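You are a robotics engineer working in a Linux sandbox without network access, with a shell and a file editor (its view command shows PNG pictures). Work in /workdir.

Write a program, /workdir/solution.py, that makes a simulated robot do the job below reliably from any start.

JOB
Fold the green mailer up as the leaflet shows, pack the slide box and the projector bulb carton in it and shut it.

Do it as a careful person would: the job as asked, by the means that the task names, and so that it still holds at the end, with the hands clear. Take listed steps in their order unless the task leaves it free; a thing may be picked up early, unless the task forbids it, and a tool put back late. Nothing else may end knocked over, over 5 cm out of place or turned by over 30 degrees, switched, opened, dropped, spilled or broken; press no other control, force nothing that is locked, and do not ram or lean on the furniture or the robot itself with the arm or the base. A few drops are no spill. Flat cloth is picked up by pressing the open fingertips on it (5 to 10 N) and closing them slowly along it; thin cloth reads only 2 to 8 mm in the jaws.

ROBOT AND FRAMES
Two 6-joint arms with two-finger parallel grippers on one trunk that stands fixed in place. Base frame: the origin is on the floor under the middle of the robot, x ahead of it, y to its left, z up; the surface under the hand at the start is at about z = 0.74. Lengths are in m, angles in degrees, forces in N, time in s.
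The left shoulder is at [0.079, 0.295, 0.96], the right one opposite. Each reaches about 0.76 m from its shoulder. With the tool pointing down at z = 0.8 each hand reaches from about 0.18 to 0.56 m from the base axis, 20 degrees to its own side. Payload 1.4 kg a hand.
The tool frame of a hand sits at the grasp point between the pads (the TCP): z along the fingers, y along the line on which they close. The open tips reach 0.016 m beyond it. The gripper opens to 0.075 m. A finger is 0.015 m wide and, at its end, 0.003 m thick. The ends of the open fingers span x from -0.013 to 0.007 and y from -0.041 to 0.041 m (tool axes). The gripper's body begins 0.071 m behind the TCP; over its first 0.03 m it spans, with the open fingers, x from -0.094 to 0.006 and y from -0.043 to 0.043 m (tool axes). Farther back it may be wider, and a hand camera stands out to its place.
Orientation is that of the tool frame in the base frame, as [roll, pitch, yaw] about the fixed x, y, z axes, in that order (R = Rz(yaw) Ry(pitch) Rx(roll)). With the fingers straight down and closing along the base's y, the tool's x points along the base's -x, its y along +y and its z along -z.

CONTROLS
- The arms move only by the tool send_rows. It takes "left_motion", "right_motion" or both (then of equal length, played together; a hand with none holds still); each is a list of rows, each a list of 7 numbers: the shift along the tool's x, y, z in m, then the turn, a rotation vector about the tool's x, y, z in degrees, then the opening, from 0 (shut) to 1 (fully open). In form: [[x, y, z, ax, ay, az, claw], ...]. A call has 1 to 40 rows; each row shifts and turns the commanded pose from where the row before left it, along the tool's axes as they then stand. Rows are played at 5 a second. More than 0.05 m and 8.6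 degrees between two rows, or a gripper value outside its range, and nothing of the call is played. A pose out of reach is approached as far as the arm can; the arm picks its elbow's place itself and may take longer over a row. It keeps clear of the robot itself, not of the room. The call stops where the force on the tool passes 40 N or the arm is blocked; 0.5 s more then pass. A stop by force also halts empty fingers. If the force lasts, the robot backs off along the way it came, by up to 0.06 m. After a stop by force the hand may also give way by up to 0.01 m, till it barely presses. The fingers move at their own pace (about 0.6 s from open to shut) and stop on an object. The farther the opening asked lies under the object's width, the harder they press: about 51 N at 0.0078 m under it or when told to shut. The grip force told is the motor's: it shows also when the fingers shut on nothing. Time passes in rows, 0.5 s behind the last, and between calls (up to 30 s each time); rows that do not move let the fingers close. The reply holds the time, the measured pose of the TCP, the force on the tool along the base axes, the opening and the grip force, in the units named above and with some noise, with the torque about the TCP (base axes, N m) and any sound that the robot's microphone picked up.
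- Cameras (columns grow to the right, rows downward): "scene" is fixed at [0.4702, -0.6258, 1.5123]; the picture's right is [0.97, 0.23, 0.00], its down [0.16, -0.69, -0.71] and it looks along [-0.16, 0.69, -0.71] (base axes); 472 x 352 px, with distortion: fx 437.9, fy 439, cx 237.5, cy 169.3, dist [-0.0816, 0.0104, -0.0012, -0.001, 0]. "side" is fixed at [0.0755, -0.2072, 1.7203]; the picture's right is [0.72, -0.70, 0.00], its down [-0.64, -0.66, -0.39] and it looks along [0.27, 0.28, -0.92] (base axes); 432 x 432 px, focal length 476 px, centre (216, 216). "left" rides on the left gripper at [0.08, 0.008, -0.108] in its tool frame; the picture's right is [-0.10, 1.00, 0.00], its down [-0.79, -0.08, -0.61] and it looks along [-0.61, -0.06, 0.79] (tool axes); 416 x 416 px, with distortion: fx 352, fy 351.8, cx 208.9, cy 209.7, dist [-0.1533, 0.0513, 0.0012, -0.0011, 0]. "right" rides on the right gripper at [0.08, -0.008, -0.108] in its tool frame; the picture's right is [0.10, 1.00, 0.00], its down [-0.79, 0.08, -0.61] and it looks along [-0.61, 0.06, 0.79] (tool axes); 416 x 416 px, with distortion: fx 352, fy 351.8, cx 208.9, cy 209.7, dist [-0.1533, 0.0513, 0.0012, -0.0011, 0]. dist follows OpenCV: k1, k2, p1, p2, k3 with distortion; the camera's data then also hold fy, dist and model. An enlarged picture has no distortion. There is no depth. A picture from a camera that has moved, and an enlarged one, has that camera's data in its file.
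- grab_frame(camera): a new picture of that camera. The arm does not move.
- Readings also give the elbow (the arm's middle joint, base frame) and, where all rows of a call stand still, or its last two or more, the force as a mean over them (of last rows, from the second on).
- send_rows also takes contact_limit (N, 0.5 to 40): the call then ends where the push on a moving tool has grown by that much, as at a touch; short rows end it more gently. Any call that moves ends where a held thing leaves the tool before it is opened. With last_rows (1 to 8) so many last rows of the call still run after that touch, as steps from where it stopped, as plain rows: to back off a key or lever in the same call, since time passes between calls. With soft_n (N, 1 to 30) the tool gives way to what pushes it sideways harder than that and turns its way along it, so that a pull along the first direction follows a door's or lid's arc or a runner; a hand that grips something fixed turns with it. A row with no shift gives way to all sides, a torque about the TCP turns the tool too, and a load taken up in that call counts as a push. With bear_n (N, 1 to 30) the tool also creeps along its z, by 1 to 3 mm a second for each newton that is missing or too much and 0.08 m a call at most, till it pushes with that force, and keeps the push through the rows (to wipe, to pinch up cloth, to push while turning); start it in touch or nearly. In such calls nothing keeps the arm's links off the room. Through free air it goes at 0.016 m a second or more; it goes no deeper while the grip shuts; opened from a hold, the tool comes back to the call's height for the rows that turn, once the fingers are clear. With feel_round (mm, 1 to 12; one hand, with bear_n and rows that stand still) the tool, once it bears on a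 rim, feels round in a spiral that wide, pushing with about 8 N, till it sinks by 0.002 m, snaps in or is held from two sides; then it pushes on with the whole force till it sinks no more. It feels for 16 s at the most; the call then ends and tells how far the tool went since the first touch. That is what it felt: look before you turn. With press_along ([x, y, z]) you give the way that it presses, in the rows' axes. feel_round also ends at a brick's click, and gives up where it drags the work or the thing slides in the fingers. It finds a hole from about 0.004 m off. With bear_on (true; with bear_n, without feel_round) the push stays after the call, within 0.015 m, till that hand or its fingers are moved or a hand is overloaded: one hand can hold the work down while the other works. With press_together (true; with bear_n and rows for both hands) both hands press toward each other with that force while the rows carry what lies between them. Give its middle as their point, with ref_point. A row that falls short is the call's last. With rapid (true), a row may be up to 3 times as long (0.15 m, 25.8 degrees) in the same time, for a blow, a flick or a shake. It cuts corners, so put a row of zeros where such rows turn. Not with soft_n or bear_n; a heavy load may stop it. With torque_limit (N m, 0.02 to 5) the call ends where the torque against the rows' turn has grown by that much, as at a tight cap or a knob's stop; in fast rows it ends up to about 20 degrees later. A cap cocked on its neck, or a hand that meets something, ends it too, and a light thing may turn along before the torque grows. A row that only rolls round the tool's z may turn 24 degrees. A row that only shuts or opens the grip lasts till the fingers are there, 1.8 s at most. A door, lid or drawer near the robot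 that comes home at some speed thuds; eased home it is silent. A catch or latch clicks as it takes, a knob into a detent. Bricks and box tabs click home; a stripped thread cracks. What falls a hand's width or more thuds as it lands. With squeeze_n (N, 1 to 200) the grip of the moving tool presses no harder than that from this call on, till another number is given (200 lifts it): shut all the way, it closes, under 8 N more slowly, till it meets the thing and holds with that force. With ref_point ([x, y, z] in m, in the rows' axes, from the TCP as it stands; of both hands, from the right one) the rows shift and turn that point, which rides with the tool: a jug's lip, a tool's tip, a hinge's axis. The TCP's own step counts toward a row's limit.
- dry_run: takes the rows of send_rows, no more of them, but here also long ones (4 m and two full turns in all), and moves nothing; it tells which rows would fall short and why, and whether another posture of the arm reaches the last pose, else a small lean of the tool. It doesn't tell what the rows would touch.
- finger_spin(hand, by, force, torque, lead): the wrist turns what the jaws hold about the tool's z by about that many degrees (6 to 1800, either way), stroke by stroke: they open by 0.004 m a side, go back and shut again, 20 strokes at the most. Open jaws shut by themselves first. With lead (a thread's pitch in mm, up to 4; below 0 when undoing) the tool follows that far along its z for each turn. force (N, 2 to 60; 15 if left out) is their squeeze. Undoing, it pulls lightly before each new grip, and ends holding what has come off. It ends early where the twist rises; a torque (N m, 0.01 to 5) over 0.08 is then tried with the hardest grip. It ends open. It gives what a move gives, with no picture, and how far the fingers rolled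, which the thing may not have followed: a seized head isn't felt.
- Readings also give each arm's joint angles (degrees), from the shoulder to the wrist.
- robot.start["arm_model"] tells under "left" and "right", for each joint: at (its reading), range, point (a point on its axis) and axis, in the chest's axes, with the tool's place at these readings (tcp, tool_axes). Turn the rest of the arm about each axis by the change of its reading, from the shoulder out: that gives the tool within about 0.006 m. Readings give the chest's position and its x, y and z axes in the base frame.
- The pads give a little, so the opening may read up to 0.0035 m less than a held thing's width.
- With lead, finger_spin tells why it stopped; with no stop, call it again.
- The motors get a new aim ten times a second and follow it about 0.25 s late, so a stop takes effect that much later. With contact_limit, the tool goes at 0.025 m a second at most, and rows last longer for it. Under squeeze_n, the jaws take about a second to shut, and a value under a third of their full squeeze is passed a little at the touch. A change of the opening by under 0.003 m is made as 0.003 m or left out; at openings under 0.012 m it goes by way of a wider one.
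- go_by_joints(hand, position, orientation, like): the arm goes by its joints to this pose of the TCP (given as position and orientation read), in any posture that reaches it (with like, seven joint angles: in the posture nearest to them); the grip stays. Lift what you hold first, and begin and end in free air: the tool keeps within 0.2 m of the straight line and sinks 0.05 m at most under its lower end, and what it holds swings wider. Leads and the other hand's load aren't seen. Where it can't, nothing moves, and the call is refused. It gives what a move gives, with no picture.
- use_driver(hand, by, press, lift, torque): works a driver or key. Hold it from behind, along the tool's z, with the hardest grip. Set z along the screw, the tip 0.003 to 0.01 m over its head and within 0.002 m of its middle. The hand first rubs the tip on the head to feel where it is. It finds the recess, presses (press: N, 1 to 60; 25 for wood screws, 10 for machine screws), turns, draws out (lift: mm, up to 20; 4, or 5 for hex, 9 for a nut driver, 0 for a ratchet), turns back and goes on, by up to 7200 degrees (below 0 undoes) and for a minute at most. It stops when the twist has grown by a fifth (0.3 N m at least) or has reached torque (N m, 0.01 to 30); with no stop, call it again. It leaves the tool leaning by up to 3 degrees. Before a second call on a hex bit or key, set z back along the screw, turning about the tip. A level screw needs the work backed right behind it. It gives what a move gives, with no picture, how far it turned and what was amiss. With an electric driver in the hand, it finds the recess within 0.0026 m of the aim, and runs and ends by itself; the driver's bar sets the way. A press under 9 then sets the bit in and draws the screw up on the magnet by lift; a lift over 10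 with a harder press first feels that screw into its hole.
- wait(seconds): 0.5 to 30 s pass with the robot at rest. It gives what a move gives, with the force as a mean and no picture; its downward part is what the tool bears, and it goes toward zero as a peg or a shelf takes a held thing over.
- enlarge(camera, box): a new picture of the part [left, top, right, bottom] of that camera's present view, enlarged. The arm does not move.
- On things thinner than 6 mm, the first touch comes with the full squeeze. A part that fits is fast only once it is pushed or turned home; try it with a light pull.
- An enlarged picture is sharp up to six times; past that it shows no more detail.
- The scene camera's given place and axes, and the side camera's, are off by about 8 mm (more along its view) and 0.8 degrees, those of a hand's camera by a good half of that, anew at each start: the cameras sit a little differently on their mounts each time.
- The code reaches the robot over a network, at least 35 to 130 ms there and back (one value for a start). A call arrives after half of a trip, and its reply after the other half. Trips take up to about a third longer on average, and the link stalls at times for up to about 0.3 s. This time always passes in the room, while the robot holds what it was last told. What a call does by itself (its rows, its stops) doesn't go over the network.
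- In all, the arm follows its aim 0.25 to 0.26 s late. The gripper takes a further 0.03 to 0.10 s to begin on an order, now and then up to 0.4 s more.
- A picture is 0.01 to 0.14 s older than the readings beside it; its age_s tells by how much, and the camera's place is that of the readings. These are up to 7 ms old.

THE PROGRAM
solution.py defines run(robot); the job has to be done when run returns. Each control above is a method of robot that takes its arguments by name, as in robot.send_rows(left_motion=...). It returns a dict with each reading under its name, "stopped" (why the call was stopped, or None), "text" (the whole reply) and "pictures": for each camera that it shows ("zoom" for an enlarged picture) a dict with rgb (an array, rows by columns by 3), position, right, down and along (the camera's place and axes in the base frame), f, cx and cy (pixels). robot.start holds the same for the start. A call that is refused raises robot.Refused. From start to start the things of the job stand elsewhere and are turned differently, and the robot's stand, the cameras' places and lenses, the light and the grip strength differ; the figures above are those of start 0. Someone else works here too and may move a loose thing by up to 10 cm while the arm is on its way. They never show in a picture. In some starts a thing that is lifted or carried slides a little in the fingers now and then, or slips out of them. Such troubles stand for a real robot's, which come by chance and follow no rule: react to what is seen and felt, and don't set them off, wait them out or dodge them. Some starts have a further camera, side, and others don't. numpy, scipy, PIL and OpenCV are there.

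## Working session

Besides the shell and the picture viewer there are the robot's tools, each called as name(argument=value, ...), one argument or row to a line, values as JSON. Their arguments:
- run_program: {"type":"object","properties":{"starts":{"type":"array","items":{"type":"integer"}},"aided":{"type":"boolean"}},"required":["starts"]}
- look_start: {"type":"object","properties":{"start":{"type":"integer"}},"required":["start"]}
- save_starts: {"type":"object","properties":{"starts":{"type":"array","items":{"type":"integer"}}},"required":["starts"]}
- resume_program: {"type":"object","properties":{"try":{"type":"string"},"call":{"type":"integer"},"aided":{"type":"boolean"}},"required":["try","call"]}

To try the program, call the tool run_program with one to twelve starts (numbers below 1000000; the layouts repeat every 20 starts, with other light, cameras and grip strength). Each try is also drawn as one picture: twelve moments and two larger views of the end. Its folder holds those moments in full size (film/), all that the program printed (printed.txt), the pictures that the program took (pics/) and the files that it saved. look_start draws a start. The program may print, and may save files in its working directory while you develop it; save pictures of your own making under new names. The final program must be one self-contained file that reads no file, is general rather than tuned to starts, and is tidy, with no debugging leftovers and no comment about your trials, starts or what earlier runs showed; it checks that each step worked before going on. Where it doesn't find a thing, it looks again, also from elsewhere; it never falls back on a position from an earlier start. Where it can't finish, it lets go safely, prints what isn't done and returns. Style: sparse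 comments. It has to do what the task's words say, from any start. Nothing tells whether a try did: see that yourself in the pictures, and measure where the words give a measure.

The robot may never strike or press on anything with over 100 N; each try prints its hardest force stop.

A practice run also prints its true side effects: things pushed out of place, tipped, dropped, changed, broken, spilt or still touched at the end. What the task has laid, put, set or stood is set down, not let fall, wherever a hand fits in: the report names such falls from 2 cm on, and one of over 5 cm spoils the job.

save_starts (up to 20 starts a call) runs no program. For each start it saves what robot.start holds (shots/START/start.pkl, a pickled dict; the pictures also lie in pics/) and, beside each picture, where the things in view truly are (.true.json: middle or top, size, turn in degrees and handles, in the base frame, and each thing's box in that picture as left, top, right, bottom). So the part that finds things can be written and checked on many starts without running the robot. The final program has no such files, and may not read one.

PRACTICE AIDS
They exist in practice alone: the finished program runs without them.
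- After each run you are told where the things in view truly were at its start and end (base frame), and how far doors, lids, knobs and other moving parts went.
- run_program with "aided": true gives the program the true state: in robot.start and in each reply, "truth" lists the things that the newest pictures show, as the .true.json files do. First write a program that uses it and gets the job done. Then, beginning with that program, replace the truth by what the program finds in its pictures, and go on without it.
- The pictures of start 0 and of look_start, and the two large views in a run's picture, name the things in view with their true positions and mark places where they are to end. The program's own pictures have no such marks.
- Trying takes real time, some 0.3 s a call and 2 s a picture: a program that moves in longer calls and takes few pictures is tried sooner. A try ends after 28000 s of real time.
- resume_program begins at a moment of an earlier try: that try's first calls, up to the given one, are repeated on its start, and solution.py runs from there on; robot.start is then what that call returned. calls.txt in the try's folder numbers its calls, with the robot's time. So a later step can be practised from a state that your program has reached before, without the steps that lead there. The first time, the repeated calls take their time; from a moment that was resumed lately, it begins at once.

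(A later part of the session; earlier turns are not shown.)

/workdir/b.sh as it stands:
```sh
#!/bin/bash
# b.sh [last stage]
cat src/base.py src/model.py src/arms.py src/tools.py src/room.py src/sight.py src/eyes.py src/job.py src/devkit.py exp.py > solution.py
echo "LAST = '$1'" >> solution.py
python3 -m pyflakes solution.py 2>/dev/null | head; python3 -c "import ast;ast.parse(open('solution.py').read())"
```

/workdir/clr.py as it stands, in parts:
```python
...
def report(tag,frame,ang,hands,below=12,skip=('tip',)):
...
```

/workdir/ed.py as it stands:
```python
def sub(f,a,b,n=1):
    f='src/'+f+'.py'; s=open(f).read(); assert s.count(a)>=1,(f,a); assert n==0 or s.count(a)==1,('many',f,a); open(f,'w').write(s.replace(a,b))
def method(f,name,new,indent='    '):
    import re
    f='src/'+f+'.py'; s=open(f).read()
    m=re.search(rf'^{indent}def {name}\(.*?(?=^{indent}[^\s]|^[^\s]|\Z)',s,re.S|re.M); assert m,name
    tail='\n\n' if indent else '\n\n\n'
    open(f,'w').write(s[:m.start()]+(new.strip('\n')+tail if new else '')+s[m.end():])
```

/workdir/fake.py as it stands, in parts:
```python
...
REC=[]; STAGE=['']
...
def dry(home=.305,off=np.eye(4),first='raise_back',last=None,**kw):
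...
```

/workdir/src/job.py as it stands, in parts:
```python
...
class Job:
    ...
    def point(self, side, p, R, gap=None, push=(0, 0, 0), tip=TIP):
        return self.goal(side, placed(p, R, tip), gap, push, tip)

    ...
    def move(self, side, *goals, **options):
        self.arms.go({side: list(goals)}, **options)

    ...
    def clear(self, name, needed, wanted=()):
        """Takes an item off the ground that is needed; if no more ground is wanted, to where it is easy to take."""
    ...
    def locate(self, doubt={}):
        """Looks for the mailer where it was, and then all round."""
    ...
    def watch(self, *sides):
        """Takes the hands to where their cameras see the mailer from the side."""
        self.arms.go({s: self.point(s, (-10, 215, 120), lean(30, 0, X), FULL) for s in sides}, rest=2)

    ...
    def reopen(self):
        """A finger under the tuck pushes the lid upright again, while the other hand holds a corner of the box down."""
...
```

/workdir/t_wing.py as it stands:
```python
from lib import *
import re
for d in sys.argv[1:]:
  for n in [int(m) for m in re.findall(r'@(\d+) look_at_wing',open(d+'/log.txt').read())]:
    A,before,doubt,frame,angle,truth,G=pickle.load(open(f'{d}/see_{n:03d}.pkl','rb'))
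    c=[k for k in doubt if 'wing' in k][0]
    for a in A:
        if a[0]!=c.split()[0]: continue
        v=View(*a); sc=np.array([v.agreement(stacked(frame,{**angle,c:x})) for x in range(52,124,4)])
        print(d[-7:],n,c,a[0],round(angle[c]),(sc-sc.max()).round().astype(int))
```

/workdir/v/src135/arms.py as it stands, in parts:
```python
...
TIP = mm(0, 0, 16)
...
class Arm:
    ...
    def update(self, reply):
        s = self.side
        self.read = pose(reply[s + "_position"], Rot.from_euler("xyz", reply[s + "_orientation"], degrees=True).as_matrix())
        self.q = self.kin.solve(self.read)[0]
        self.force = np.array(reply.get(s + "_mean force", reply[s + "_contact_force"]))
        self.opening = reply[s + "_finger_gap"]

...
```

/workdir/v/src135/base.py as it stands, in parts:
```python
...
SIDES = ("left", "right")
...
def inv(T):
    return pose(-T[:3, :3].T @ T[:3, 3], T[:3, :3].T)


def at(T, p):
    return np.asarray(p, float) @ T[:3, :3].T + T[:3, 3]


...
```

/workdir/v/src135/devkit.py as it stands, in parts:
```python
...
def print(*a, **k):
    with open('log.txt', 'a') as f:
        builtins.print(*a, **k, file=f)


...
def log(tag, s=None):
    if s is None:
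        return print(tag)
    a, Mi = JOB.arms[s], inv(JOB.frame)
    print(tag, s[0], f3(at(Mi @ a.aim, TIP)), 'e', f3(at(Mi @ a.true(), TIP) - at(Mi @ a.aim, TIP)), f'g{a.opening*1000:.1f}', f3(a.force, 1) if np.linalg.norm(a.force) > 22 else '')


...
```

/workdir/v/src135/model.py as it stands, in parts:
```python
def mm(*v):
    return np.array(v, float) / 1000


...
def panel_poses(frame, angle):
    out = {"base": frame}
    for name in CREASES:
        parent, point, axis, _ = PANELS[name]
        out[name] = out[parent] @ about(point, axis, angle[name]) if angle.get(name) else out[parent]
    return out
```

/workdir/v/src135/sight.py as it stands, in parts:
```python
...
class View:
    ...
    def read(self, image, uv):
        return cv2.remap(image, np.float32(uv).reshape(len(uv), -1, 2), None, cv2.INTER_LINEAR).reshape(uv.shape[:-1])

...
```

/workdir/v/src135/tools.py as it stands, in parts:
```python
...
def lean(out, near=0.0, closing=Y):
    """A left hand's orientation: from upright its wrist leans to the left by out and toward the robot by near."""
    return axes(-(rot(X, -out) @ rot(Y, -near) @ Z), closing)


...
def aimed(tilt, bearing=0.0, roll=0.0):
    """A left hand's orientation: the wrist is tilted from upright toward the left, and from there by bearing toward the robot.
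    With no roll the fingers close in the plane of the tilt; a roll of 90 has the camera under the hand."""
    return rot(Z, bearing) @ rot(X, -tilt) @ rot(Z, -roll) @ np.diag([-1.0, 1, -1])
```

resume_program(
  try="135_start49",
  call=424,
  aided=true,
)

```text
start 49: the program ran to its end; ended at 923 s after 159 calls; force stops 0; side effects: none; picture: runs/139_start49/film.png
truly, at the start (base frame, m): green mailer middle [0.37, 0.002, 0.741], turned -107.0 degrees; slide box middle [0.516, 0.308, 0.749], turned -102.0 degrees; green mailer inside top [0.374, 0.001, 0.743], turned -107.0 degrees; projector bulb carton middle [0.555, -0.176, 0.749], turned -148.0 degrees; knurled panel nut middle [0.31, -0.409, 0.755], turned -90.0 degrees; worn impeller middle [0.32, 0.66, 0.753], turned -90.0 degrees; knurled panel nut middle [0.31, -0.351, 0.755], turned -90.0 degrees; cartridge fuse middle [0.371, -0.38, 0.761], turned -90.0 degrees; cartridge fuse middle [0.419, -0.38, 0.761], turned -90.0 degrees; scrap tray middle [0.5, 0.615, 0.754], turned -90.0 degrees; fuse parts board middle [0.4, -0.38, 0.752], turned -90.0 degrees; panel cover middle [0.308, -0.63, 0.751], turned -90.0 degrees; main plug middle [0.49, -0.38, 0.772], turned -90.0 degrees; green mailer right inner wall middle [0.314, -0.176, 0.741], turned to -0.0 degrees (shut 90.0, open 0.0); fuse panel middle [0.475, -0.63, 0.763], turned -90.0 degrees; green mailer right wall top middle [0.324, -0.143, 0.741], turned to -0.0 degrees (shut 90.0, open 0.0)
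truly, at the end (base frame, m): green mailer middle [0.435, 0.015, 0.741], turned -127.0 degrees; slide box middle [0.441, 0.013, 0.752], turned 52.0 degrees; green mailer inside top [0.438, 0.013, 0.743], turned -127.0 degrees; projector bulb carton middle [0.439, 0.012, 0.771], turned -129.0 degrees; knurled panel nut middle [0.31, -0.409, 0.755], turned -90.0 degrees; knurled panel nut middle [0.31, -0.351, 0.755], turned -90.0 degrees; cartridge fuse middle [0.371, -0.38, 0.761], turned -90.0 degrees; cartridge fuse middle [0.419, -0.38, 0.761], turned -90.0 degrees; fuse parts board middle [0.4, -0.38, 0.752], turned -90.0 degrees; main plug middle [0.49, -0.38, 0.772], turned -90.0 degrees; panel cover middle [0.308, -0.63, 0.751], turned -90.0 degrees; fuse panel middle [0.475, -0.63, 0.763], turned -90.0 degrees; scrap tray middle [0.5, 0.615, 0.754], turned -90.0 degrees; green mailer tuck flap middle [0.407, 0.037, 0.889], turned to 49.4 degrees (shut 90.0, open 0.0); green mailer right lid wing middle [0.396, -0.043, 0.832], turned to 93.9 degrees (shut 90.0, open 0.0); green mailer right wall top middle [0.387, -0.049, 0.807], turned to 83.6 degrees (shut 90.0, open 0.0)
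truly, parts that move: green mailer right inner wall turns from 90 (shut) to 0 (open) degrees: -0 at the start, -0 to 96.5 on the way, 95.7 at the end; green mailer right wall top turns from 90 (shut) to 0 (open) degrees: -0 at the start, -0 to 83.6 on the way, 83.6 at the end; green mailer right lid wing turns from 90 (shut) to 0 (open) degrees: -0.7 at the start, -0.7 to 167.7 on the way, 93.9 at the end; green mailer right front ear turns from 90 (shut) to 0 (open) degrees: 89.8 at the start, 89.4 to 89.8 on the way, 89.5 at the end; green mailer right outer wall turns from 90 (shut) to 0 (open) degrees: 89.6 at the start, 89.6 to 90.4 on the way, 89.6 at the end; green mailer left lid wing turns from 90 (shut) to 0 (open) degrees: -1 at the start, -1 to 172 on the way, 97.1 at the end; green mailer right back ear turns from 90 (shut) to 0 (open) degrees: 89.6 at the start, 89.4 to 89.6 on the way, 89.5 at the end; green mailer left wall top turns from 90 (shut) to 0 (open) degrees: 80.5 at the start, 80.4 to 80.5 on the way, 80.5 at the end
```

```bash
cd /workdir; cut -c1-150 runs/139_start49/log.txt | sed -n '20,75p'; python3 t_wing.py runs/139_start49; tail -3 runs/139_start49/printed.txt
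```

```text
 @477 look_at_wing [368 0] 0   li=-2 Rwi=96
== lid_flaps 481 t=761
engaged l [34 4 162] e [3 3 -9] g44.9 
lid 6 85 l [28 4 160] e [5 3 -9] g41.9 
 @488 lay_lid [368 2] 0   li=8 tu=98
lid 26 85 l [0 4 142] e [9 2 -5] g45.3 
 @492 lay_lid [367 2] 0   li=20/17 tu=104
lid 45 85 l [-21 4 119] e [9 1 -1] g46.7 
 @496 lay_lid [365 6] 0   li=37 tu=105
laid l [-36 4 91] e [1 3 -4] g46.7 
 @500 lay_lid [361 9] 1   li=68 tu=95
 @504 shut [358 11] 1   li=78 tu=95/62
lid l [-54 4 66] e [3 1 3] g74.5 
 @512 shut [354 13] 2   li=52? tu=90? Lin=93?
 @516 shut [354 14] 2   li=52 tu=50? Lin=93/99
opened l [14 50 195] e [2 1 1] g0.0 
 @526 reopen [375 24] -6 E[-13 0 11] s0.3 li=21? tu=84/49
Drawing back, as the mailer is not where it should be.
 @535 locate [369 26] -13 E[-19 -0 3] s0.2 li=24? Lin=93? Rto=86? Rin=93?
 @539 locate [388 19] -16   li=37?
 @542 shut [387 24] -16   li=37 tu=50 Lto=86? Rto=86/83 Rin=93/96
opened l [14 50 195] e [2 2 5] g0.0 
 @551 reopen [409 25] -24 E[-18 1 14] s0.3 li=15/37 tu=90/49 Lto=86/80 Lin=93/99
Drawing back, as the mailer is not where it should be.
 @560 locate [422 11] -37   li=38? Lto=86? Lin=93? Rto=86? Rin=93?
 @563 shut [423 14] -37   li=37 tu=49 Rto=86/83 Rin=93/96
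~8 ~10 ~11 ~13 ~14 ~15 Drawing back, as the left hand cannot reach [0.469 0.211 0.878].
 @574 locate [423 12] -37   li=39? Rin=93?
TROUBLE the crease 'lid' does not stay folded
start49 451 left wing left 99 [-158 -150 -138 -133 -118 -103  -87  -70  -44  -27  -19    0   -4  -23  -24  -25  -24  -24]
start49 477 right wing right 96 [-147 -139 -133 -118 -105  -92  -74  -56  -31  -13   -6    0  -16  -18  -17  -16  -15  -15]
```

```bash
cd /workdir; cat > /tmp/e1.py <<'E'
from ed import *
method('job','reopen','''    def reopen(self):
        """A finger under the tuck pushes the lid upright again, while the other hand holds a side wall down."""
        def hook(lid, v=35, under=11, force=0.0):
            T = panel_poses(np.eye(4), {"back": 89.5, "lid": lid, "tuck": tuck})["tuck"]
            return self.point("left", 1000 * at(T, mm(216.5 + 48, v, under)), aimed(80, 2, lid + tuck - 90), 0, -force * T[:3, 2])

        def thumb(v, z, force=0):
            return self.point("right", (-8, v, z), lean(22, 10), 0.004, (0, 0, -force))

        first, tuck = self.angle["lid"], self.angle["tuck"]
        self.move("right", thumb(150, 110), thumb(92, 82))
        self.move("right", thumb(81, 72), thumb(80, 68, 4), thumb(80, 68, 15), step=0.004)
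        self.move("left", self.point("left", (-60, 170, 120), aimed(55, 5, 0), 0), hook(first, 120, 14), hook(first, under=14), step=0.02)
        tuck -= 10
        self.move("left", *[hook(a, force=2.5) for a in np.linspace(first, -8, 10)], rest=8)
        log('opened', "left")
        self.move("left", hook(10), hook(36), hook(36, 140), step=0.012)
        self.move("right", thumb(80, 68), thumb(100, 90))
        self.watch(*SIDES)
        self.locate({"lid": (0, 64), "tuck": (30, 66)})
''')
E
python3 - <<'E'
import sys; sys.path.insert(0,'/workdir'); exec(open('/tmp/e1.py').read())
E
cat > g14.py <<'E'
import fake,clr,numpy as np
from lib import *
fake.dry(.305,last='pack'); J=fake.JOB; J.frame=fake.lib.BOX; J.angle.update({'lid':52,'tuck':50,'left wing':97,'right wing':97}); J.watch(*SIDES); fake.REC.clear(); J.locate=lambda d:None
J.reopen(); cur={}
for i,x in enumerate(fake.REC):
    cur[x[1]]=(x[2],x[3])
    if i%4==0:
        p=at(inv(x[4])@x[2],TIP)*1000
        lid=52 if x[1]=='right' or p[1]>40 else float(np.interp(p[2],(105,150,195,205),(52,32,0,-8)))
        clr.report(f'{x[1][0]} {p.round()} lid{lid:.0f} lean{x[7]:.0f}',x[4],dict(J.angle,lid=lid,tuck=50 if lid==52 else 40),{x[1]:cur[x[1]]},below=5)
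E
python3 g14.py | cut -c1-170
cat > exp.py <<'E'


_jinit = Job.__init__
def _ji(self, robot):
    if int(round(robot.start['left_position'][0] * 1e4)) % 3 == 0 and robot.start['time'] == 0:
        robot.start['pictures'].pop('side', None)
    _jinit(self, robot)
    print('cams', list(self.eyes.lens))
Job.__init__ = _ji
E
./b.sh
```

```text
r [ -10. -210.  119.] lid52 lean0 | r q[7, 9, 119, 46, 60, -74] sp42 
r [  -9. -188.  116.] lid52 lean0 | r q[10, 10, 120, 38, 63, -40] sp50 
r [  -8. -166.  113.] lid52 lean0 | r q[13, 11, 120, 33, 68, -8] sp55 
r [  -8. -131.  101.] lid52 lean0 | r q[18, 14, 120, 29, 73, 19] sp55 
r [ -8. -86.  77.] lid52 lean0 | r q[25, 20, 119, 22, 75, 26] sp56 
r [ -8. -80.  68.] lid52 lean0 | r q[26, 22, 119, 20, 75, 27] sp56 finger/Rwing:5
l [-14. 212. 120.] lid52 lean0 | l q[6, 11, 118, 49, 58, -77] sp39 
l [-29. 198. 120.] lid52 lean0 | l q[2, 16, 115, 51, 50, -54] sp37 
l [-45. 184. 120.] lid52 lean0 | l q[-1, 18, 120, 46, 42, -29] sp40 
l [-60. 170. 120.] lid52 lean0 | l q[-5, 16, 131, 32, 35, 1] sp33 
l [-70. 120. 104.] lid52 lean0 | l q[0, 30, 139, -1, 10, 0] sp8 
l [-70.  52. 104.] lid52 lean0 | l q[14, 36, 148, -62, 19, 47] sp17 finger/Louter:-1 finger/front:-1 finger/Ltop:0 finger/Linner:1 finger/Lfront ear:2
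l [-67.  35. 129.] lid41 lean0 | l q[17, 34, 147, -62, 21, 68] sp19 finger/tuck:-2 finger/lid:4
l [-25.  35. 176.] lid14 lean0 | l q[14, 29, 139, -46, 19, 91] sp17 finger/tuck:2
l [ 33.  35. 199.] lid-3 lean0 | l q[12, 32, 127, -34, 18, 114] sp4 finger/tuck:-5
l [ -8.  35. 186.] lid6 lean0 | l q[14, 29, 135, -41, 19, 98] sp17 finger/tuck:0
l [-39.  35. 160.] lid25 lean0 | l q[15, 30, 142, -51, 20, 83] sp18 finger/tuck:-2 finger/lid:5
l [-55.  58. 148.] lid52 lean0 | l q[12, 29, 145, -47, 17, 68] sp15 
l [-55. 105. 148.] lid52 lean0 | l q[2, 26, 139, -8, 11, 38] sp9 
r [ -8. -80.  68.] lid52 lean0 | r q[26, 22, 119, 20, 75, 27] sp56 finger/Rwing:5
r [  -8. -100.   90.] lid52 lean0 | r q[23, 18, 119, 25, 74, 24] sp56 
r [  -8. -114.   94.] lid52 lean0 | r q[21, 16, 119, 26, 72, 11] sp56 
r [  -8. -129.   98.] lid52 lean0 | r q[19, 15, 120, 28, 70, -1] sp55 
r [  -9. -143.  101.] lid52 lean0 | r q[18, 13, 120, 30, 67, -14] sp55 
r [  -9. -158.  105.] lid52 lean0 | r q[15, 12, 120, 32, 65, -27] sp55 
r [  -9. -172.  109.] lid52 lean0 | r q[13, 11, 120, 36, 63, -40] sp52 
r [ -10. -186.  113.] lid52 lean0 | r q[11, 10, 120, 39, 62, -54] sp49 
r [ -10. -201.  116.] lid52 lean0 | r q[9, 10, 120, 44, 61, -68] sp44 
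r [ -10. -215.  120.] lid52 lean0 | r q[6, 9, 119, 48, 60, -83] sp35 
```

```bash
cd /workdir && ls && wc -l src/*.py exp.py && cat b.sh && cat exp.py
```

```text
b.sh
cal1.py
cal2.py
cal3.py
clr.py
col.py
d1.py
d10.py
d11.py
d12.py
d13.py
d14.py
d15.py
d2.py
d3.py
d4.py
d5.py
d6.py
d7.py
d8.py
d9.py
dev.py
dry1.py
dry2.py
dry3.py
dry4.py
e1.py
e2.py
e3.py
e4.py
ed.py
exp.py
exp_roll.py
fake.py
fr1.py
fr2.py
g1.py
g10.py
g11.py
g12.py
g13.py
g14.py
g15.py
g16.py
g17.py
g2.py
g3.py
g4.py
g5.py
g6.py
g7.py
g8.py
g9.py
i1.py
i2.py
i3.py
i4.py
i5.py
i6.py
i7.py
lay.py
lay2.py
lg.sh
lib.py
mont.py
opt.py
p1.py
p10.py
p11.py
p12.py
p13.py
p14.py
p2.py
p3.py
p4.py
p5.py
p6.py
p7.py
p8.py
p9.py
pics
plot.py
pre.py
q1.py
q10.py
q11.py
q2.py
q3.py
q4.py
q5.py
q6.py
q7.py
q8.py
q9.py
runs
shots
show.sh
solution.py
src
st.sh
start0
sv.py
t1.py
t_tuck.py
t_wing.py
v
    23 src/aid.py
   198 src/arms.py
   110 src/base.py
    20 src/cam0.py
    72 src/ctl0.py
   164 src/devkit.py
   124 src/devkit_old.py
    86 src/eyes.py
   937 src/job.py
   155 src/job_old1.py
   606 src/job_old2.py
   694 src/job_old3.py
   778 src/job_old4.py
    45 src/model.py
    65 src/room.py
   245 src/sight.py
    27 src/tools.py
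     9 exp.py
  4358 total
#!/bin/bash
# b.sh [last stage]
cat src/base.py src/model.py src/arms.py src/tools.py src/room.py src/sight.py src/eyes.py src/job.py src/devkit.py exp.py > solution.py
echo "LAST = '$1'" >> solution.py
python3 -m pyflakes solution.py 2>/dev/null | head; python3 -c "import ast;ast.parse(open('solution.py').read())"


_jinit = Job.__init__
def _ji(self, robot):
    if int(round(robot.start['left_position'][0] * 1e4)) % 3 == 0 and robot.start['time'] == 0:
        robot.start['pictures'].pop('side', None)
    _jinit(self, robot)
    print('cams', list(self.eyes.lens))
Job.__init__ = _ji
```

```bash
cd /workdir && sed -n 1,480p src/job.py
```

```text
def pad(gap):
    """The inner corner of the outer finger's tip, as a point of a left hand."""
    return np.array([0, gap / 2, 0.016])


def behind(end, degrees, r, v, off):
    """The point off mm outside the back wall (end 1) or the front wall (end -1), r from its crease."""
    c, s = np.cos(np.radians(degrees)), np.sin(np.radians(degrees))
    return np.array([end * (51.7 + r * c + off * s), v, r * s - off * c])


def fold_force(end, degrees, r, rest=0.0, down=0.0):
    """What it takes to hold a wall there, plus a share of that toward the crease."""
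    a = np.radians(degrees)
    force = 4.7 * np.clip(degrees - rest, 0, 0.45 * degrees + 3) / r
    return force * np.array([-end * (np.sin(a) + down * np.cos(a)), 0, np.cos(a) - down * np.sin(a)])


def lid_pose(degrees):
    return panel_poses(np.eye(4), {"back": 89.5, "lid": degrees})["lid"]


def side_creases(side):
    return [f"{side} {part}" for part in ("outer", "top", "inner")]


def slack(goal):
    goal.push = np.zeros(3)
    return goal


TRAY, BOX = station(0.39), station(0.365)
REST = placed((280, 420, 960), lean(0, 0, X))
TOUR = ((15, 90, -120, -40, -20, 240), (0, -20, 110, -60, -20, 260), (15, 40, 110, 60, 80, 330), (45, -20, -10, 20, 60, 320),
        (45, -40, -100, -40, 80, 240), (65, -10, -80, -60, 40, 320), (65, -10, -90, -20, 40, 310), (55, 0, -40, 40, -20, 330),
        (50, 10, -50, 40, 20, 310), (10, 90, 50, 60, 80, 280), (0, -10, -70, 0, 60, 240), (35, -40, -100, -40, -60, 220))
# The hand's tilt, bearing and roll while a flap of the lid is at 0, 30, 90, 120, 150 and 170 degrees.
TUCK_POSTURES = ((50, 50, 45, 42, 40, 40), (-8, -4, 14, 35, 58, 70), (0, 0, 20, 60, 120, 150))
WING_POSTURES = ((58, 58, 58, 58, 62, 64), (-12, -7, 14, 24, 42, 54), (-5, -15, 0, 0, 0, 0))


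class Job:
    def __init__(self, robot):
        self.robot, self.arms = robot, Arms(robot)
        self.eyes = Eyes(robot, self.arms)
        self.frame = self.home = np.eye(4)
        self.angle = dict.fromkeys(CREASES, 0.0)
        self.item, self.loose = {}, []

    def goal(self, side, T, gap=None, push=(0, 0, 0), tip=TIP):
        """A goal given for the left hand in the mailer's frame; the right hand takes its mirror image."""
        flip = np.array([1, 1 if side == "left" else -1, 1])
        return Goal(self.frame @ sided(side, T), gap, self.frame[:3, :3] @ (flip * push), flip * tip)

    def point(self, side, p, R, gap=None, push=(0, 0, 0), tip=TIP):
        return self.goal(side, placed(p, R, tip), gap, push, tip)

    def where(self, side, tip=TIP):
        """Where a point of the hand is, in mm and as a left hand would have it."""
        return 1000 * at(sided(side, inv(self.frame) @ self.arms[side].true()), tip)

    def move(self, side, *goals, **options):
        self.arms.go({side: list(goals)}, **options)

    def press(self, side, force=18):
        """Bears down where the hand is, as hard as its soft wrist allows."""
        a = self.arms[side]
        give = np.degrees(np.abs(a.torques(a.aim_q, np.r_[Z, np.cross(a.aim[:3, :3] @ TIP, Z)])[1] / STIFF)).max()
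        self.move(side, Goal(push=-Z * min(force, 10 / give)))

    def hold(self, side, u, v, R, gap=0.06, force=18):
        self.unload(side)
        self.move(side, self.point(side, (u, v, 45), R, gap), self.point(side, (u, v, 14), R), step=0.025)
        self.move(side, self.point(side, (u, v, 2), R), step=0.004)
        self.press(side, force)

    def against(self, side, goals, **options):
        """Moves one hand while the other, which holds the mailer, takes up its push."""
        holder, braces = self.arms[other(side)], []
        for g in goals:
            level = g.push * [1, 1, 0]
            braces.append(Goal(push=holder.push[2] * Z - 0.7 * level, twist=-0.7 * np.cross(at(g.T, g.tip) - at(holder.aim, TIP), level)[2]))
        self.arms.go({side: goals, holder.side: braces}, **options)

    def rise(self, side, height=0.05):
        a = self.arms[side]
        self.move(side, Goal(a.aim, push=np.zeros(3)), Goal(pose(Z * height) @ a.aim))

    def holds(self, side):
        return self.arms[side].push.any()

    def unload(self, side, height=0.035):
        if self.holds(side):
            self.rise(side, height)

    def withdraw(self):
        """Sets down what the hands carry, lets go of what they hold or push, and takes them back the way they came."""
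        for s, a in self.arms.arm.items():
            if a.taken is not None:
                with suppress(Trouble):
                    self.travel(s, pose(0.012 * Z) @ a.taken, height=0.84)
                    self.put(s, a.taken)
            here = np.argmin([np.linalg.norm(misfit(T, a.true()) * np.repeat((1, 0.002), 3)) for T in a.trail])
            with suppress(Trouble):
                self.move(s, *[Goal(T, push=0 * Z) for T in a.trail[here::-1]])
            with suppress(Trouble):
                self.move(s, Goal(gap=a.opening + 0.008, push=0 * Z), rest=3, squeeze_n=200)
                self.move(s, Goal(a.aim @ pose(-0.06 * Z)), step=0.015)
            with suppress(Trouble):
                self.retire(s)

    @contextmanager
    def attempt(self, doubt={}):
        """If the step inside goes wrong, the hands are drawn back and the mailer is looked at anew."""
        try:
            yield
        except Trouble as trouble:
            print(f"Drawing back, as {trouble}.")
            self.withdraw()
            self.locate(doubt)

    def insist(self, step, least, tries=4):
        """Repeats a step till the creases in least are seen to stay folded that far."""
        for attempt in range(tries + 1):
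            short = [c for c in least if self.angle[c] < least[c]]
            if not short:
                return
            if attempt == tries:
                raise Trouble(f"the crease '{short[0]}' does not stay folded")
            with self.attempt(dict.fromkeys(least, (0, 120))):
                step(attempt)

    def slide(self, target):
        """One stroke of two fingertips that slide the mailer toward the target. They creep ahead of it on the way."""
        flanks = mm((0, 135, 0), (0, -135, 0))
        share = min(1, 0.125 / np.linalg.norm(at(target, flanks) - at(self.frame, flanks), axis=1).max())
        goal, beyond = (blend(self.frame, target, share * gain) for gain in (1, 1.33))
        strokes = {}
        for s, sign in zip(SIDES, (1, -1)):
            for spot in mm((-15, 135, 1), (20, 125, 1), (35, 110, 1), (70, 102, 1)) * (1, sign, 1):
                spot = spot - (at(inv(goal) @ beyond, spot) - spot) / 2
                strokes[s] = at(self.frame, spot), at(beyond, spot)
                if min(p[0] for p in strokes[s]) > 0.235:
                    break

        def both(end, up=0.0, down=0.0, pull=0.0):
            return {s: Goal(pose(p[end] + up * Z) @ sided(s, placed((0, 0, 0), lean(15, 0, X))), 0, pull * unit(p[1] - p[0]) - down * Z) for s, p in strokes.items()}

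        for s, g in both(0, 0.02).items():
            self.travel(s, g.T, 0, 0.8)
        self.arms.go(both(0, 0.002), step=0.005)
        self.arms.go(both(0, 0, 7))
        with suppress(Trouble):
            self.arms.go({s: [g, both(1, 0, 7, 3)[s]] for s, g in both(0, 0, 7, 3).items()}, step=0.012, rest=1)
            for _ in range(3):
                lag = {s: (strokes[s][1] - at(self.arms[s].true(), TIP)) * [1, 1, 0] for s in SIDES}
                log('lag ' + ' '.join(f3(lag[s][:2]) + f3(self.arms[s].force, 1) for s in SIDES))
                if max(map(np.linalg.norm, lag.values())) < 0.005:
                    break
                self.arms.go({s: Goal(pose(np.clip(0.8 * lag[s], -0.012, 0.012)) @ self.arms[s].aim) for s in SIDES}, step=0.006, rest=1)
        self.arms.go({s: Goal(pose((at(a.true(), TIP) - at(a.aim, TIP)) * [1, 1, 0]) @ a.aim, push=-4 * Z) for s, a in self.arms.arm.items()})
        self.arms.go({s: [Goal(push=0 * Z), Goal(pose(0.035 * Z) @ a.aim)] for s, a in self.arms.arm.items()})
        self.frame = goal
        self.see()

    def lies(self, target, leeway=1.0):
        return np.abs(misfit(target, self.frame)[[0, 1, 5]] / (0.008, 0.01, 2.5)).max() < leeway

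    def drag(self, target, leeway=1.0):
        """Slides the mailer to the target, unless it is there within the leeway."""
        for attempt in range(8):
            if self.lies(target, max(1, attempt / 3) if attempt else leeway):
                return
            with self.attempt():
                self.slide(target)
        raise Trouble("the mailer does not slide into place")

    def pry(self, side, u, v, inward, degrees, margin=4):
        """Lifts a flat flap. One fingertip stands beyond its crease, the other pad grips its edge, and the hand rocks over."""
        way = -1 if inward @ X > 0.5 else 1
        axis, upright = np.cross(Z, inward), axes(-Z, -way * inward)
        R, toe = rot(axis, -3) @ upright, pad(way * FULL)
        start = np.array([u, v, -1.5]) - margin * inward
        foot = start + 75 * inward + 3 * Z
        self.move(side, self.point(side, start + 40 * Z, R, FULL, tip=toe), self.point(side, start + 10 * Z, R, tip=toe))

        def rocked(a):
            return self.point(side, foot, rot(axis, a) @ upright, 0.045, -21 * Z, pad(-way * (FULL - margin / 1000)))

        with suppress(Trouble):
            planted = self.point(side, start + 55 * inward + 2.5 * Z, R, push=-24 * Z, tip=pad(-way * 0.035))
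            self.move(side, self.point(side, start, R, tip=toe), planted, step=0.004)
            self.move(side, Goal(gap=0.045), rocked(1), turn=0.5, squeeze_n=8)
            log('pry1', side)
            self.move(side, rocked(4), rocked(degrees), turn=7, rest=8, squeeze_n=14)
            log('pry2', side)
        a = self.arms[side]
        self.move(side, Goal(gap=a.opening + 0.005, push=0 * Z), Goal(pose(0.03 * Z) @ a.aim), squeeze_n=200)

    def reaches(self, side, *poses):
        return all(self.arms[side].solve(pose(Z * lift) @ T)[1] > 4 for T in poses for lift in (0, 0.05))

    def grasp(self, side, places, steep=False):
        return next((G for G in grasps(steep) if self.reaches(side, *(T @ G for T in places))), None)

    def travel(self, side, T, gap=None, height=0.86):
        """Goes up, across and down to T."""
        self.unload(side)
        a = self.arms[side]
        self.move(side, *[Goal(P, gap) for P in (*a.raised(a.aim, height), *a.raised(T, height), T)])

    def spot_item(self, name, near):
        """Takes a close look whether the item is about there, and notes its pose if so."""
        views = self.eyes.look(at(near, ring(name, 0)), 0.5, 26)
        score, T = match_label(views, name, near)
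        log_item(views, name, near, T, score)
        if score > 0.55:
            self.item[name] = T
        return score > 0.55

    def make_way(self, side):
        self.move(side, self.point(side, (-30, 230, 130), lean(15, 10)))

    def viewpoints(self, sides):
        """Yields once as the hands are, and then from each of a few other places."""
        yield
        for y in (300, 80):
            for side in sides:
                self.retire(other(side))
                self.travel(side, sided(side, placed((300, y, 930), lean(0, 12))), 0)
                self.arms.wait(0.5)
                yield

    def find(self, name):
        """Looks for an item where it was, and then all over the table."""
        if name in self.item and self.spot_item(name, self.item[name]):
            return
        order = 1 if name == "slide box" else -1
        for _ in self.viewpoints(SIDES[::order]):
            for half in TABLE_HALVES[::order]:
                if any(self.spot_item(name, T) for T in candidates(self.eyes.look(half, 0.15), name)[:3]):
                    return
        raise Trouble(f"the {name} is not found")

    def pick(self, name, plan):
        """Takes an item up. The plan gives the hand, the grasp and the place to go to for the pose that the item has."""
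        width = SIZE[name][1]
        for _ in range(6):
            side, G, place = plan(self.item[name])
            was = self.item[name]
            self.travel(side, pose(0.045 * Z) @ was @ G, min(FULL, width + 0.024))
            over = self.arms[side].aim
            self.find(name)
            moved = misfit(was, self.item[name])
            if np.linalg.norm(moved[:2]) > 0.012 or abs(moved[5]) > 10 or not np.allclose(self.arms[side].aim, over):
                continue
            T = self.item[name] @ G
            self.move(side, Goal(pose(0.03 * Z) @ T), Goal(T), step=0.01)
            self.move(side, Goal(gap=0), rest=7, squeeze_n=20)
            log('picked', side)
            if abs(self.arms[side].opening - width) < 0.005:
                self.arms[side].taken = T
                return side, G, place
            self.move(side, Goal(gap=FULL), Goal(pose(0.08 * Z) @ T), rest=1, squeeze_n=200)
            self.find(name)
        raise Trouble(f"the {name} cannot be picked up")

    def put(self, side, T):
        a = self.arms[side]
        self.move(side, Goal(T, push=-2 * Z), step=0.004, rest=2)
        log('put', side)
        a.taken = None
        self.move(side, Goal(gap=a.opening + 0.006, push=0 * Z), rest=3, squeeze_n=200)

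    def parking(self, name, T, needed, wanted):
        """A hand, a grasp and a place for the item at T: off the ground that is needed, and if it can be off that wanted later."""
        side = "left" if T[1, 3] > 0 else "right"
        others = [footprint(n, P, 0.02) for n, P in self.item.items() if n != name]
        for ground in (Ground(needed + wanted + others), Ground(needed + others)):
            for place in spots(side):
                if ground.around(footprint(name, place)) > 0.014:
                    for spot in (place, place @ pose(R=rot(Z, 180))):
                        G = self.grasp(side, [T, spot])
                        if G is not None:
                            return side, G, spot
        raise Trouble(f"there is no place for the {name}")

    def clear(self, name, needed, wanted=()):
        """Takes an item off the ground that is needed; if no more ground is wanted, to where it is easy to take."""
        for _ in range(4):
            T = self.item[name]
            handy = wanted or self.grasp("left" if T[1, 3] > 0 else "right", [T], steep=True) is not None
            if handy and Ground(needed).around(footprint(name, T)) > 0.008:
                return True
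            with self.attempt():
                side, G, spot = self.pick(name, lambda T: self.parking(name, T, needed, list(wanted)))
                self.travel(side, pose(0.012 * Z) @ spot @ G, height=0.775)
                self.put(side, spot @ G)
                self.move(side, Goal(pose(0.07 * Z) @ spot @ G))
                self.item[name] = spot
            self.find(name)
        return False

    def retire(self, *sides):
        """Takes the hands out of the way, to where their cameras overlook the table."""
        self.arms.go({s: [Goal(T) for T in (*self.arms[s].raised(self.arms[s].aim, 0.9), sided(s, REST))] for s in sides}, step=0.045, turn=8, rest=2)

    def tour(self, side):
        """Pictures of the blank from the hand's camera, in many postures."""
        centre = np.clip(at(self.frame, mm(60, 0, 0)), (0.35, -0.09, 0), (0.41, 0.09, 1))
        mount, views = self.eyes.mount["left"], []
        for *posture, x, y, distance in TOUR:
            R = aimed(*posture)
            T = pose(centre) @ sided(side, pose(mm(x, y, 0) - R @ at(mount, mm(0, 0, distance)), R))
            try:
                self.move(side, Goal(T), step=0.045, turn=8, rest=2)
                views.append(self.eyes.grab(side))
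            except Trouble:
                pass
        self.move(side, Goal(pose([0.3, 0, 0.95]) @ sided(side, pose(0.25 * Y, lean(0)))), step=0.045, turn=8)
        self.retire(side)
        return views

    def survey(self):
        """Finds the blank, and uses it to learn where the arms and the cameras truly are."""
        self.retire(*SIDES)
        for _ in range(4):
            views = [self.eyes.grab(name) for name in self.eyes.lens]
            self.frame = scan(greenness(views), faces(self.angle, 0.022), station(0.33), 0.25, 70, 14)
            points = at(self.frame, 1.2 * RIM)
            views = [self.eyes.zoom(name, points) for name in self.eyes.fixed] + self.tour("left") + self.tour("right")
            views += [self.eyes.zoom(name, points) for name in self.eyes.fixed]
            views = [v for v in views if self.eyes.align(v, self.frame, 0.07)]
            if min(sum(v.name == s for v in views) for s in SIDES) < 7:
                continue
            self.frame, misfits = self.eyes.calibrate(views, self.frame)
            log_survey(views, misfits)
            for s in SIDES:
                self.arms[s].resync()
            if np.sort(misfits)[-2] < 2.5:
                return
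        raise Trouble("the mailer is not found")

    def see(self, doubt={}):
        """Looks where the mailer is and how it is folded. The creases in doubt may be anywhere in their ranges."""
        extremes = [faces({**self.angle, **{c: span[k] for c, span in doubt.items()}}, 0.02) for k in (0, 1)]
        views = self.eyes.look(at(self.frame, np.vstack(extremes)))
        if views:
            frame, angle, share = track(views, self.frame, self.angle, doubt, self.loose)
            log_see(views, frame, angle, doubt, share)
            if share < 0.35:
                raise Trouble("the mailer is not where it should be")
            self.frame, self.angle = pose([*frame[:2, 3], TABLE + HALF], rot(Z, swing(X, frame[:3, 0], Z))), angle

    def locate(self, doubt={}):
        """Looks for the mailer where it was, and then all round."""
        with suppress(Trouble):
            return self.see(doubt)
        for _ in self.viewpoints(SIDES):
            views = [self.eyes.grab(name) for name in self.eyes.lens]
            self.frame = scan(greenness(views), faces(self.angle, 0.016), self.frame, 0.16, 45, 14)
            with suppress(Trouble):
                return self.see(doubt)
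        raise Trouble("the mailer is not found")

    def watch(self, *sides):
        """Takes the hands to where their cameras see the mailer from the side."""
        self.arms.go({s: self.point(s, (-10, 215, 120), lean(30, 0, X), FULL) for s in sides}, rest=2)

    def square(self):
        """Clears the table and slides the blank in front of the robot, little farther out than it has reached so far."""
        for name in SIZE:
            self.find(name)
        self.home = station(np.clip(at(self.frame, RIM)[:, 0].max() + 0.008 - LENGTH, 0.27, 0.305))
        cleared = {name: self.clear(name, sweep(self.frame, self.home), ELBOW_ROOM) for name in SIZE}
        self.locate()
        self.drag(self.home)
        for name in SIZE:
            if not cleared[name]:
                self.find(name)
            if not self.clear(name, ELBOW_ROOM):
                raise Trouble(f"the {name} stays in the way")

    def lift_back(self):
        """A finger slips under the ear and lifts the back wall, as far as the holding hand leaves it room."""
        gap, room = 0.06, self.frame[0, 3] > 0.29
        tip, most, stiff = pad(gap), 107 if room else 70, 2 * (self.angle["back"] < 12)

        def finger(a, v=66):
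            R = aimed(np.interp(a, (70, 120), (81, 71)), np.interp(a, (70, 100), (5, -2)), np.clip(a - 42, 0, 70))
            return self.point("left", behind(1, a, 55, v, 2), R, gap, fold_force(1, a, 55, 15) + np.interp(a, (35, 70), (stiff, 0)) * Z, tip)

        def wedge(p, tilt=69, push=(0, 0, 0)):
            return self.point("left", p, aimed(tilt, 5), gap, push, tip)

        self.move("left", self.point("left", (70, 165, 70), aimed(30, 25), gap, tip=tip), wedge((95, 150, 25)))
        self.hold("right", *((-24, 45) if room else (268 - 1000 * self.frame[0, 3], 22)), lean(42, 0, X), 0.05)
        self.move("left", wedge((95, 142, 1)), wedge((95, 140, 1), push=(0, 0, -1.5)), wedge((95, 100, 1), push=(0, -1.5, -1.5)), step=0.005)
        self.against("left", [wedge((95, 88, 1), push=(0, -2.5, -1.5)), wedge((95, 66, 1), push=(0, -4, -1))], step=0.004, rest=3)
        log('wedged', 'left')
        self.against("left", [wedge((96, 66, 10), 72, (0, -2, 2)), finger(27)], turn=3)
        log('under', 'left')
        self.against("left", [finger(a) for a in np.linspace(34, most, most // 10)])
        self.arms.wait(8)
        log('raised', 'left')
        self.against("left", [slack(finger(*k)) for k in ((0.75 * most, 70), (0.6 * most, 74), (0.47 * most, 78), (0.47 * most, 150))])
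        self.rise("right", 0.03)
        self.move("left", self.point("left", (60, 200, 120), aimed(45, -20)))
        self.see({"back": (0, 90), "left back ear": (0, 50)})

    def raise_back(self):
        def lifted():
            return at(panel_poses(np.eye(4), self.angle)["left back ear"], mm(95, 127, 0))[2]

        def step(attempt):
            self.drag(station(0.305) if self.angle["back"] > 20 else self.home, 1.8)
            if lifted() < 0.008:
                self.watch("right")
                self.travel("left", self.point("left", (80, 94, 60), lean(0)).T, FULL, 0.8)
                self.pry("left", 80, 127, -Y, 25)
                self.see({"left back ear": (0, 50)})
            if lifted() > 0.006:
                self.lift_back()

        self.loose = ["back"]
        self.insist(step, {"back": 44}, 8)

    def over_back(self, attempt):
        """Pinches an ear, whose crease passes the turn on to the wall, and bends the wall as far over as it goes."""
        self.drag(station(0.32), 4.5)
        first, asked, ear = self.angle["back"], 146, max(self.angle["left back ear"], np.interp(self.angle["back"], (44, 56), (7, 2)))

        def grip(a, away=0, gap=None, down=0.0, ear=ear):
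            T, flatter = (panel_poses(np.eye(4), {"back": a, "left back ear": e})["left back ear"] for e in (ear, min(ear, 8)))
            R = flatter[:3, :3] @ axes(rot(Z, -57) @ -Y, Z)
            return self.point("left", 1000 * at(T, mm(85, 106, 0)) - away * R[:, 2], R, gap, (0, 0, -down))

        def bent(a, down, ear=0.0):
            return grip(a, down=down, ear=np.interp(a, (62, 90, 127, 160), (ear, 0, 0, -30)))

        self.move("right", self.point("right", (-10, 170, 70), lean(42, 0, X), 0.07))
        self.move("left", grip(first, 75, 0.028), grip(first, 35), grip(first), step=0.02)
        self.move("left", Goal(gap=0), rest=6, squeeze_n=50)
        log('pinched', 'left')
        self.frame, self.angle["back"] = station(0.34) @ pose(R=rot(Z, -2)), max(first, 62)
        self.move("left", grip(self.angle["back"], down=0.3), step=0.008, turn=3, rest=2)
        self.see()
        self.hold("right", -10, 155, lean(42, 0, X), 0.07)
        self.move("left", *[bent(a, np.interp(a, (55, 110), (2.5, 6)), ear) for a in np.linspace(self.angle["back"], asked, 15)], rest=2)
        self.angle["left back ear"] = 0
        for _ in range(3):
            log(f'over {asked:.0f}', 'left')
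            self.see({"back": (100, 150)})
            if self.angle["back"] > 141:
                break
            asked += min(7, 145 - self.angle["back"])
            self.move("left", bent(asked, 7), turn=3, rest=2)
        self.arms.wait(12)
        self.move("left", *[bent(a, np.interp(a, (90, 130), (0.5, 5))) for a in np.linspace(asked, 86, 10)])
        self.move("left", Goal(gap=0.028, push=0 * Z), rest=3, squeeze_n=200)
        self.move("left", grip(84, 60, ear=0), self.point("left", (30, 200, 120), aimed(40)))
        self.rise("right", 0.06)
        self.see({"back": (20, 100)})

    def back_wall(self):
        self.insist(self.over_back, {"back": 77}, 3)

    def pry_front(self, attempt):
        self.drag(TRAY, 2 if attempt else 1)
        self.move("right", self.point("right", (-10, 170, 80), lean(40, 0, X)))
        self.pry("left", -116.3 + self.angle["front"] / 8, 66, X, 29)
        self.see({"front": (0, 50)})

    def over_front(self, attempt):
        """A fingertip bends the front wall as far over as it goes. It pushes near the holding hand, so as not to turn the mailer."""
        def finger(a):
            flank = np.radians(max(a, 76))
            p = behind(-1, a, 64.6, -70, 5) + 12 * np.array([np.cos(flank), 0, -np.sin(flank)])
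```

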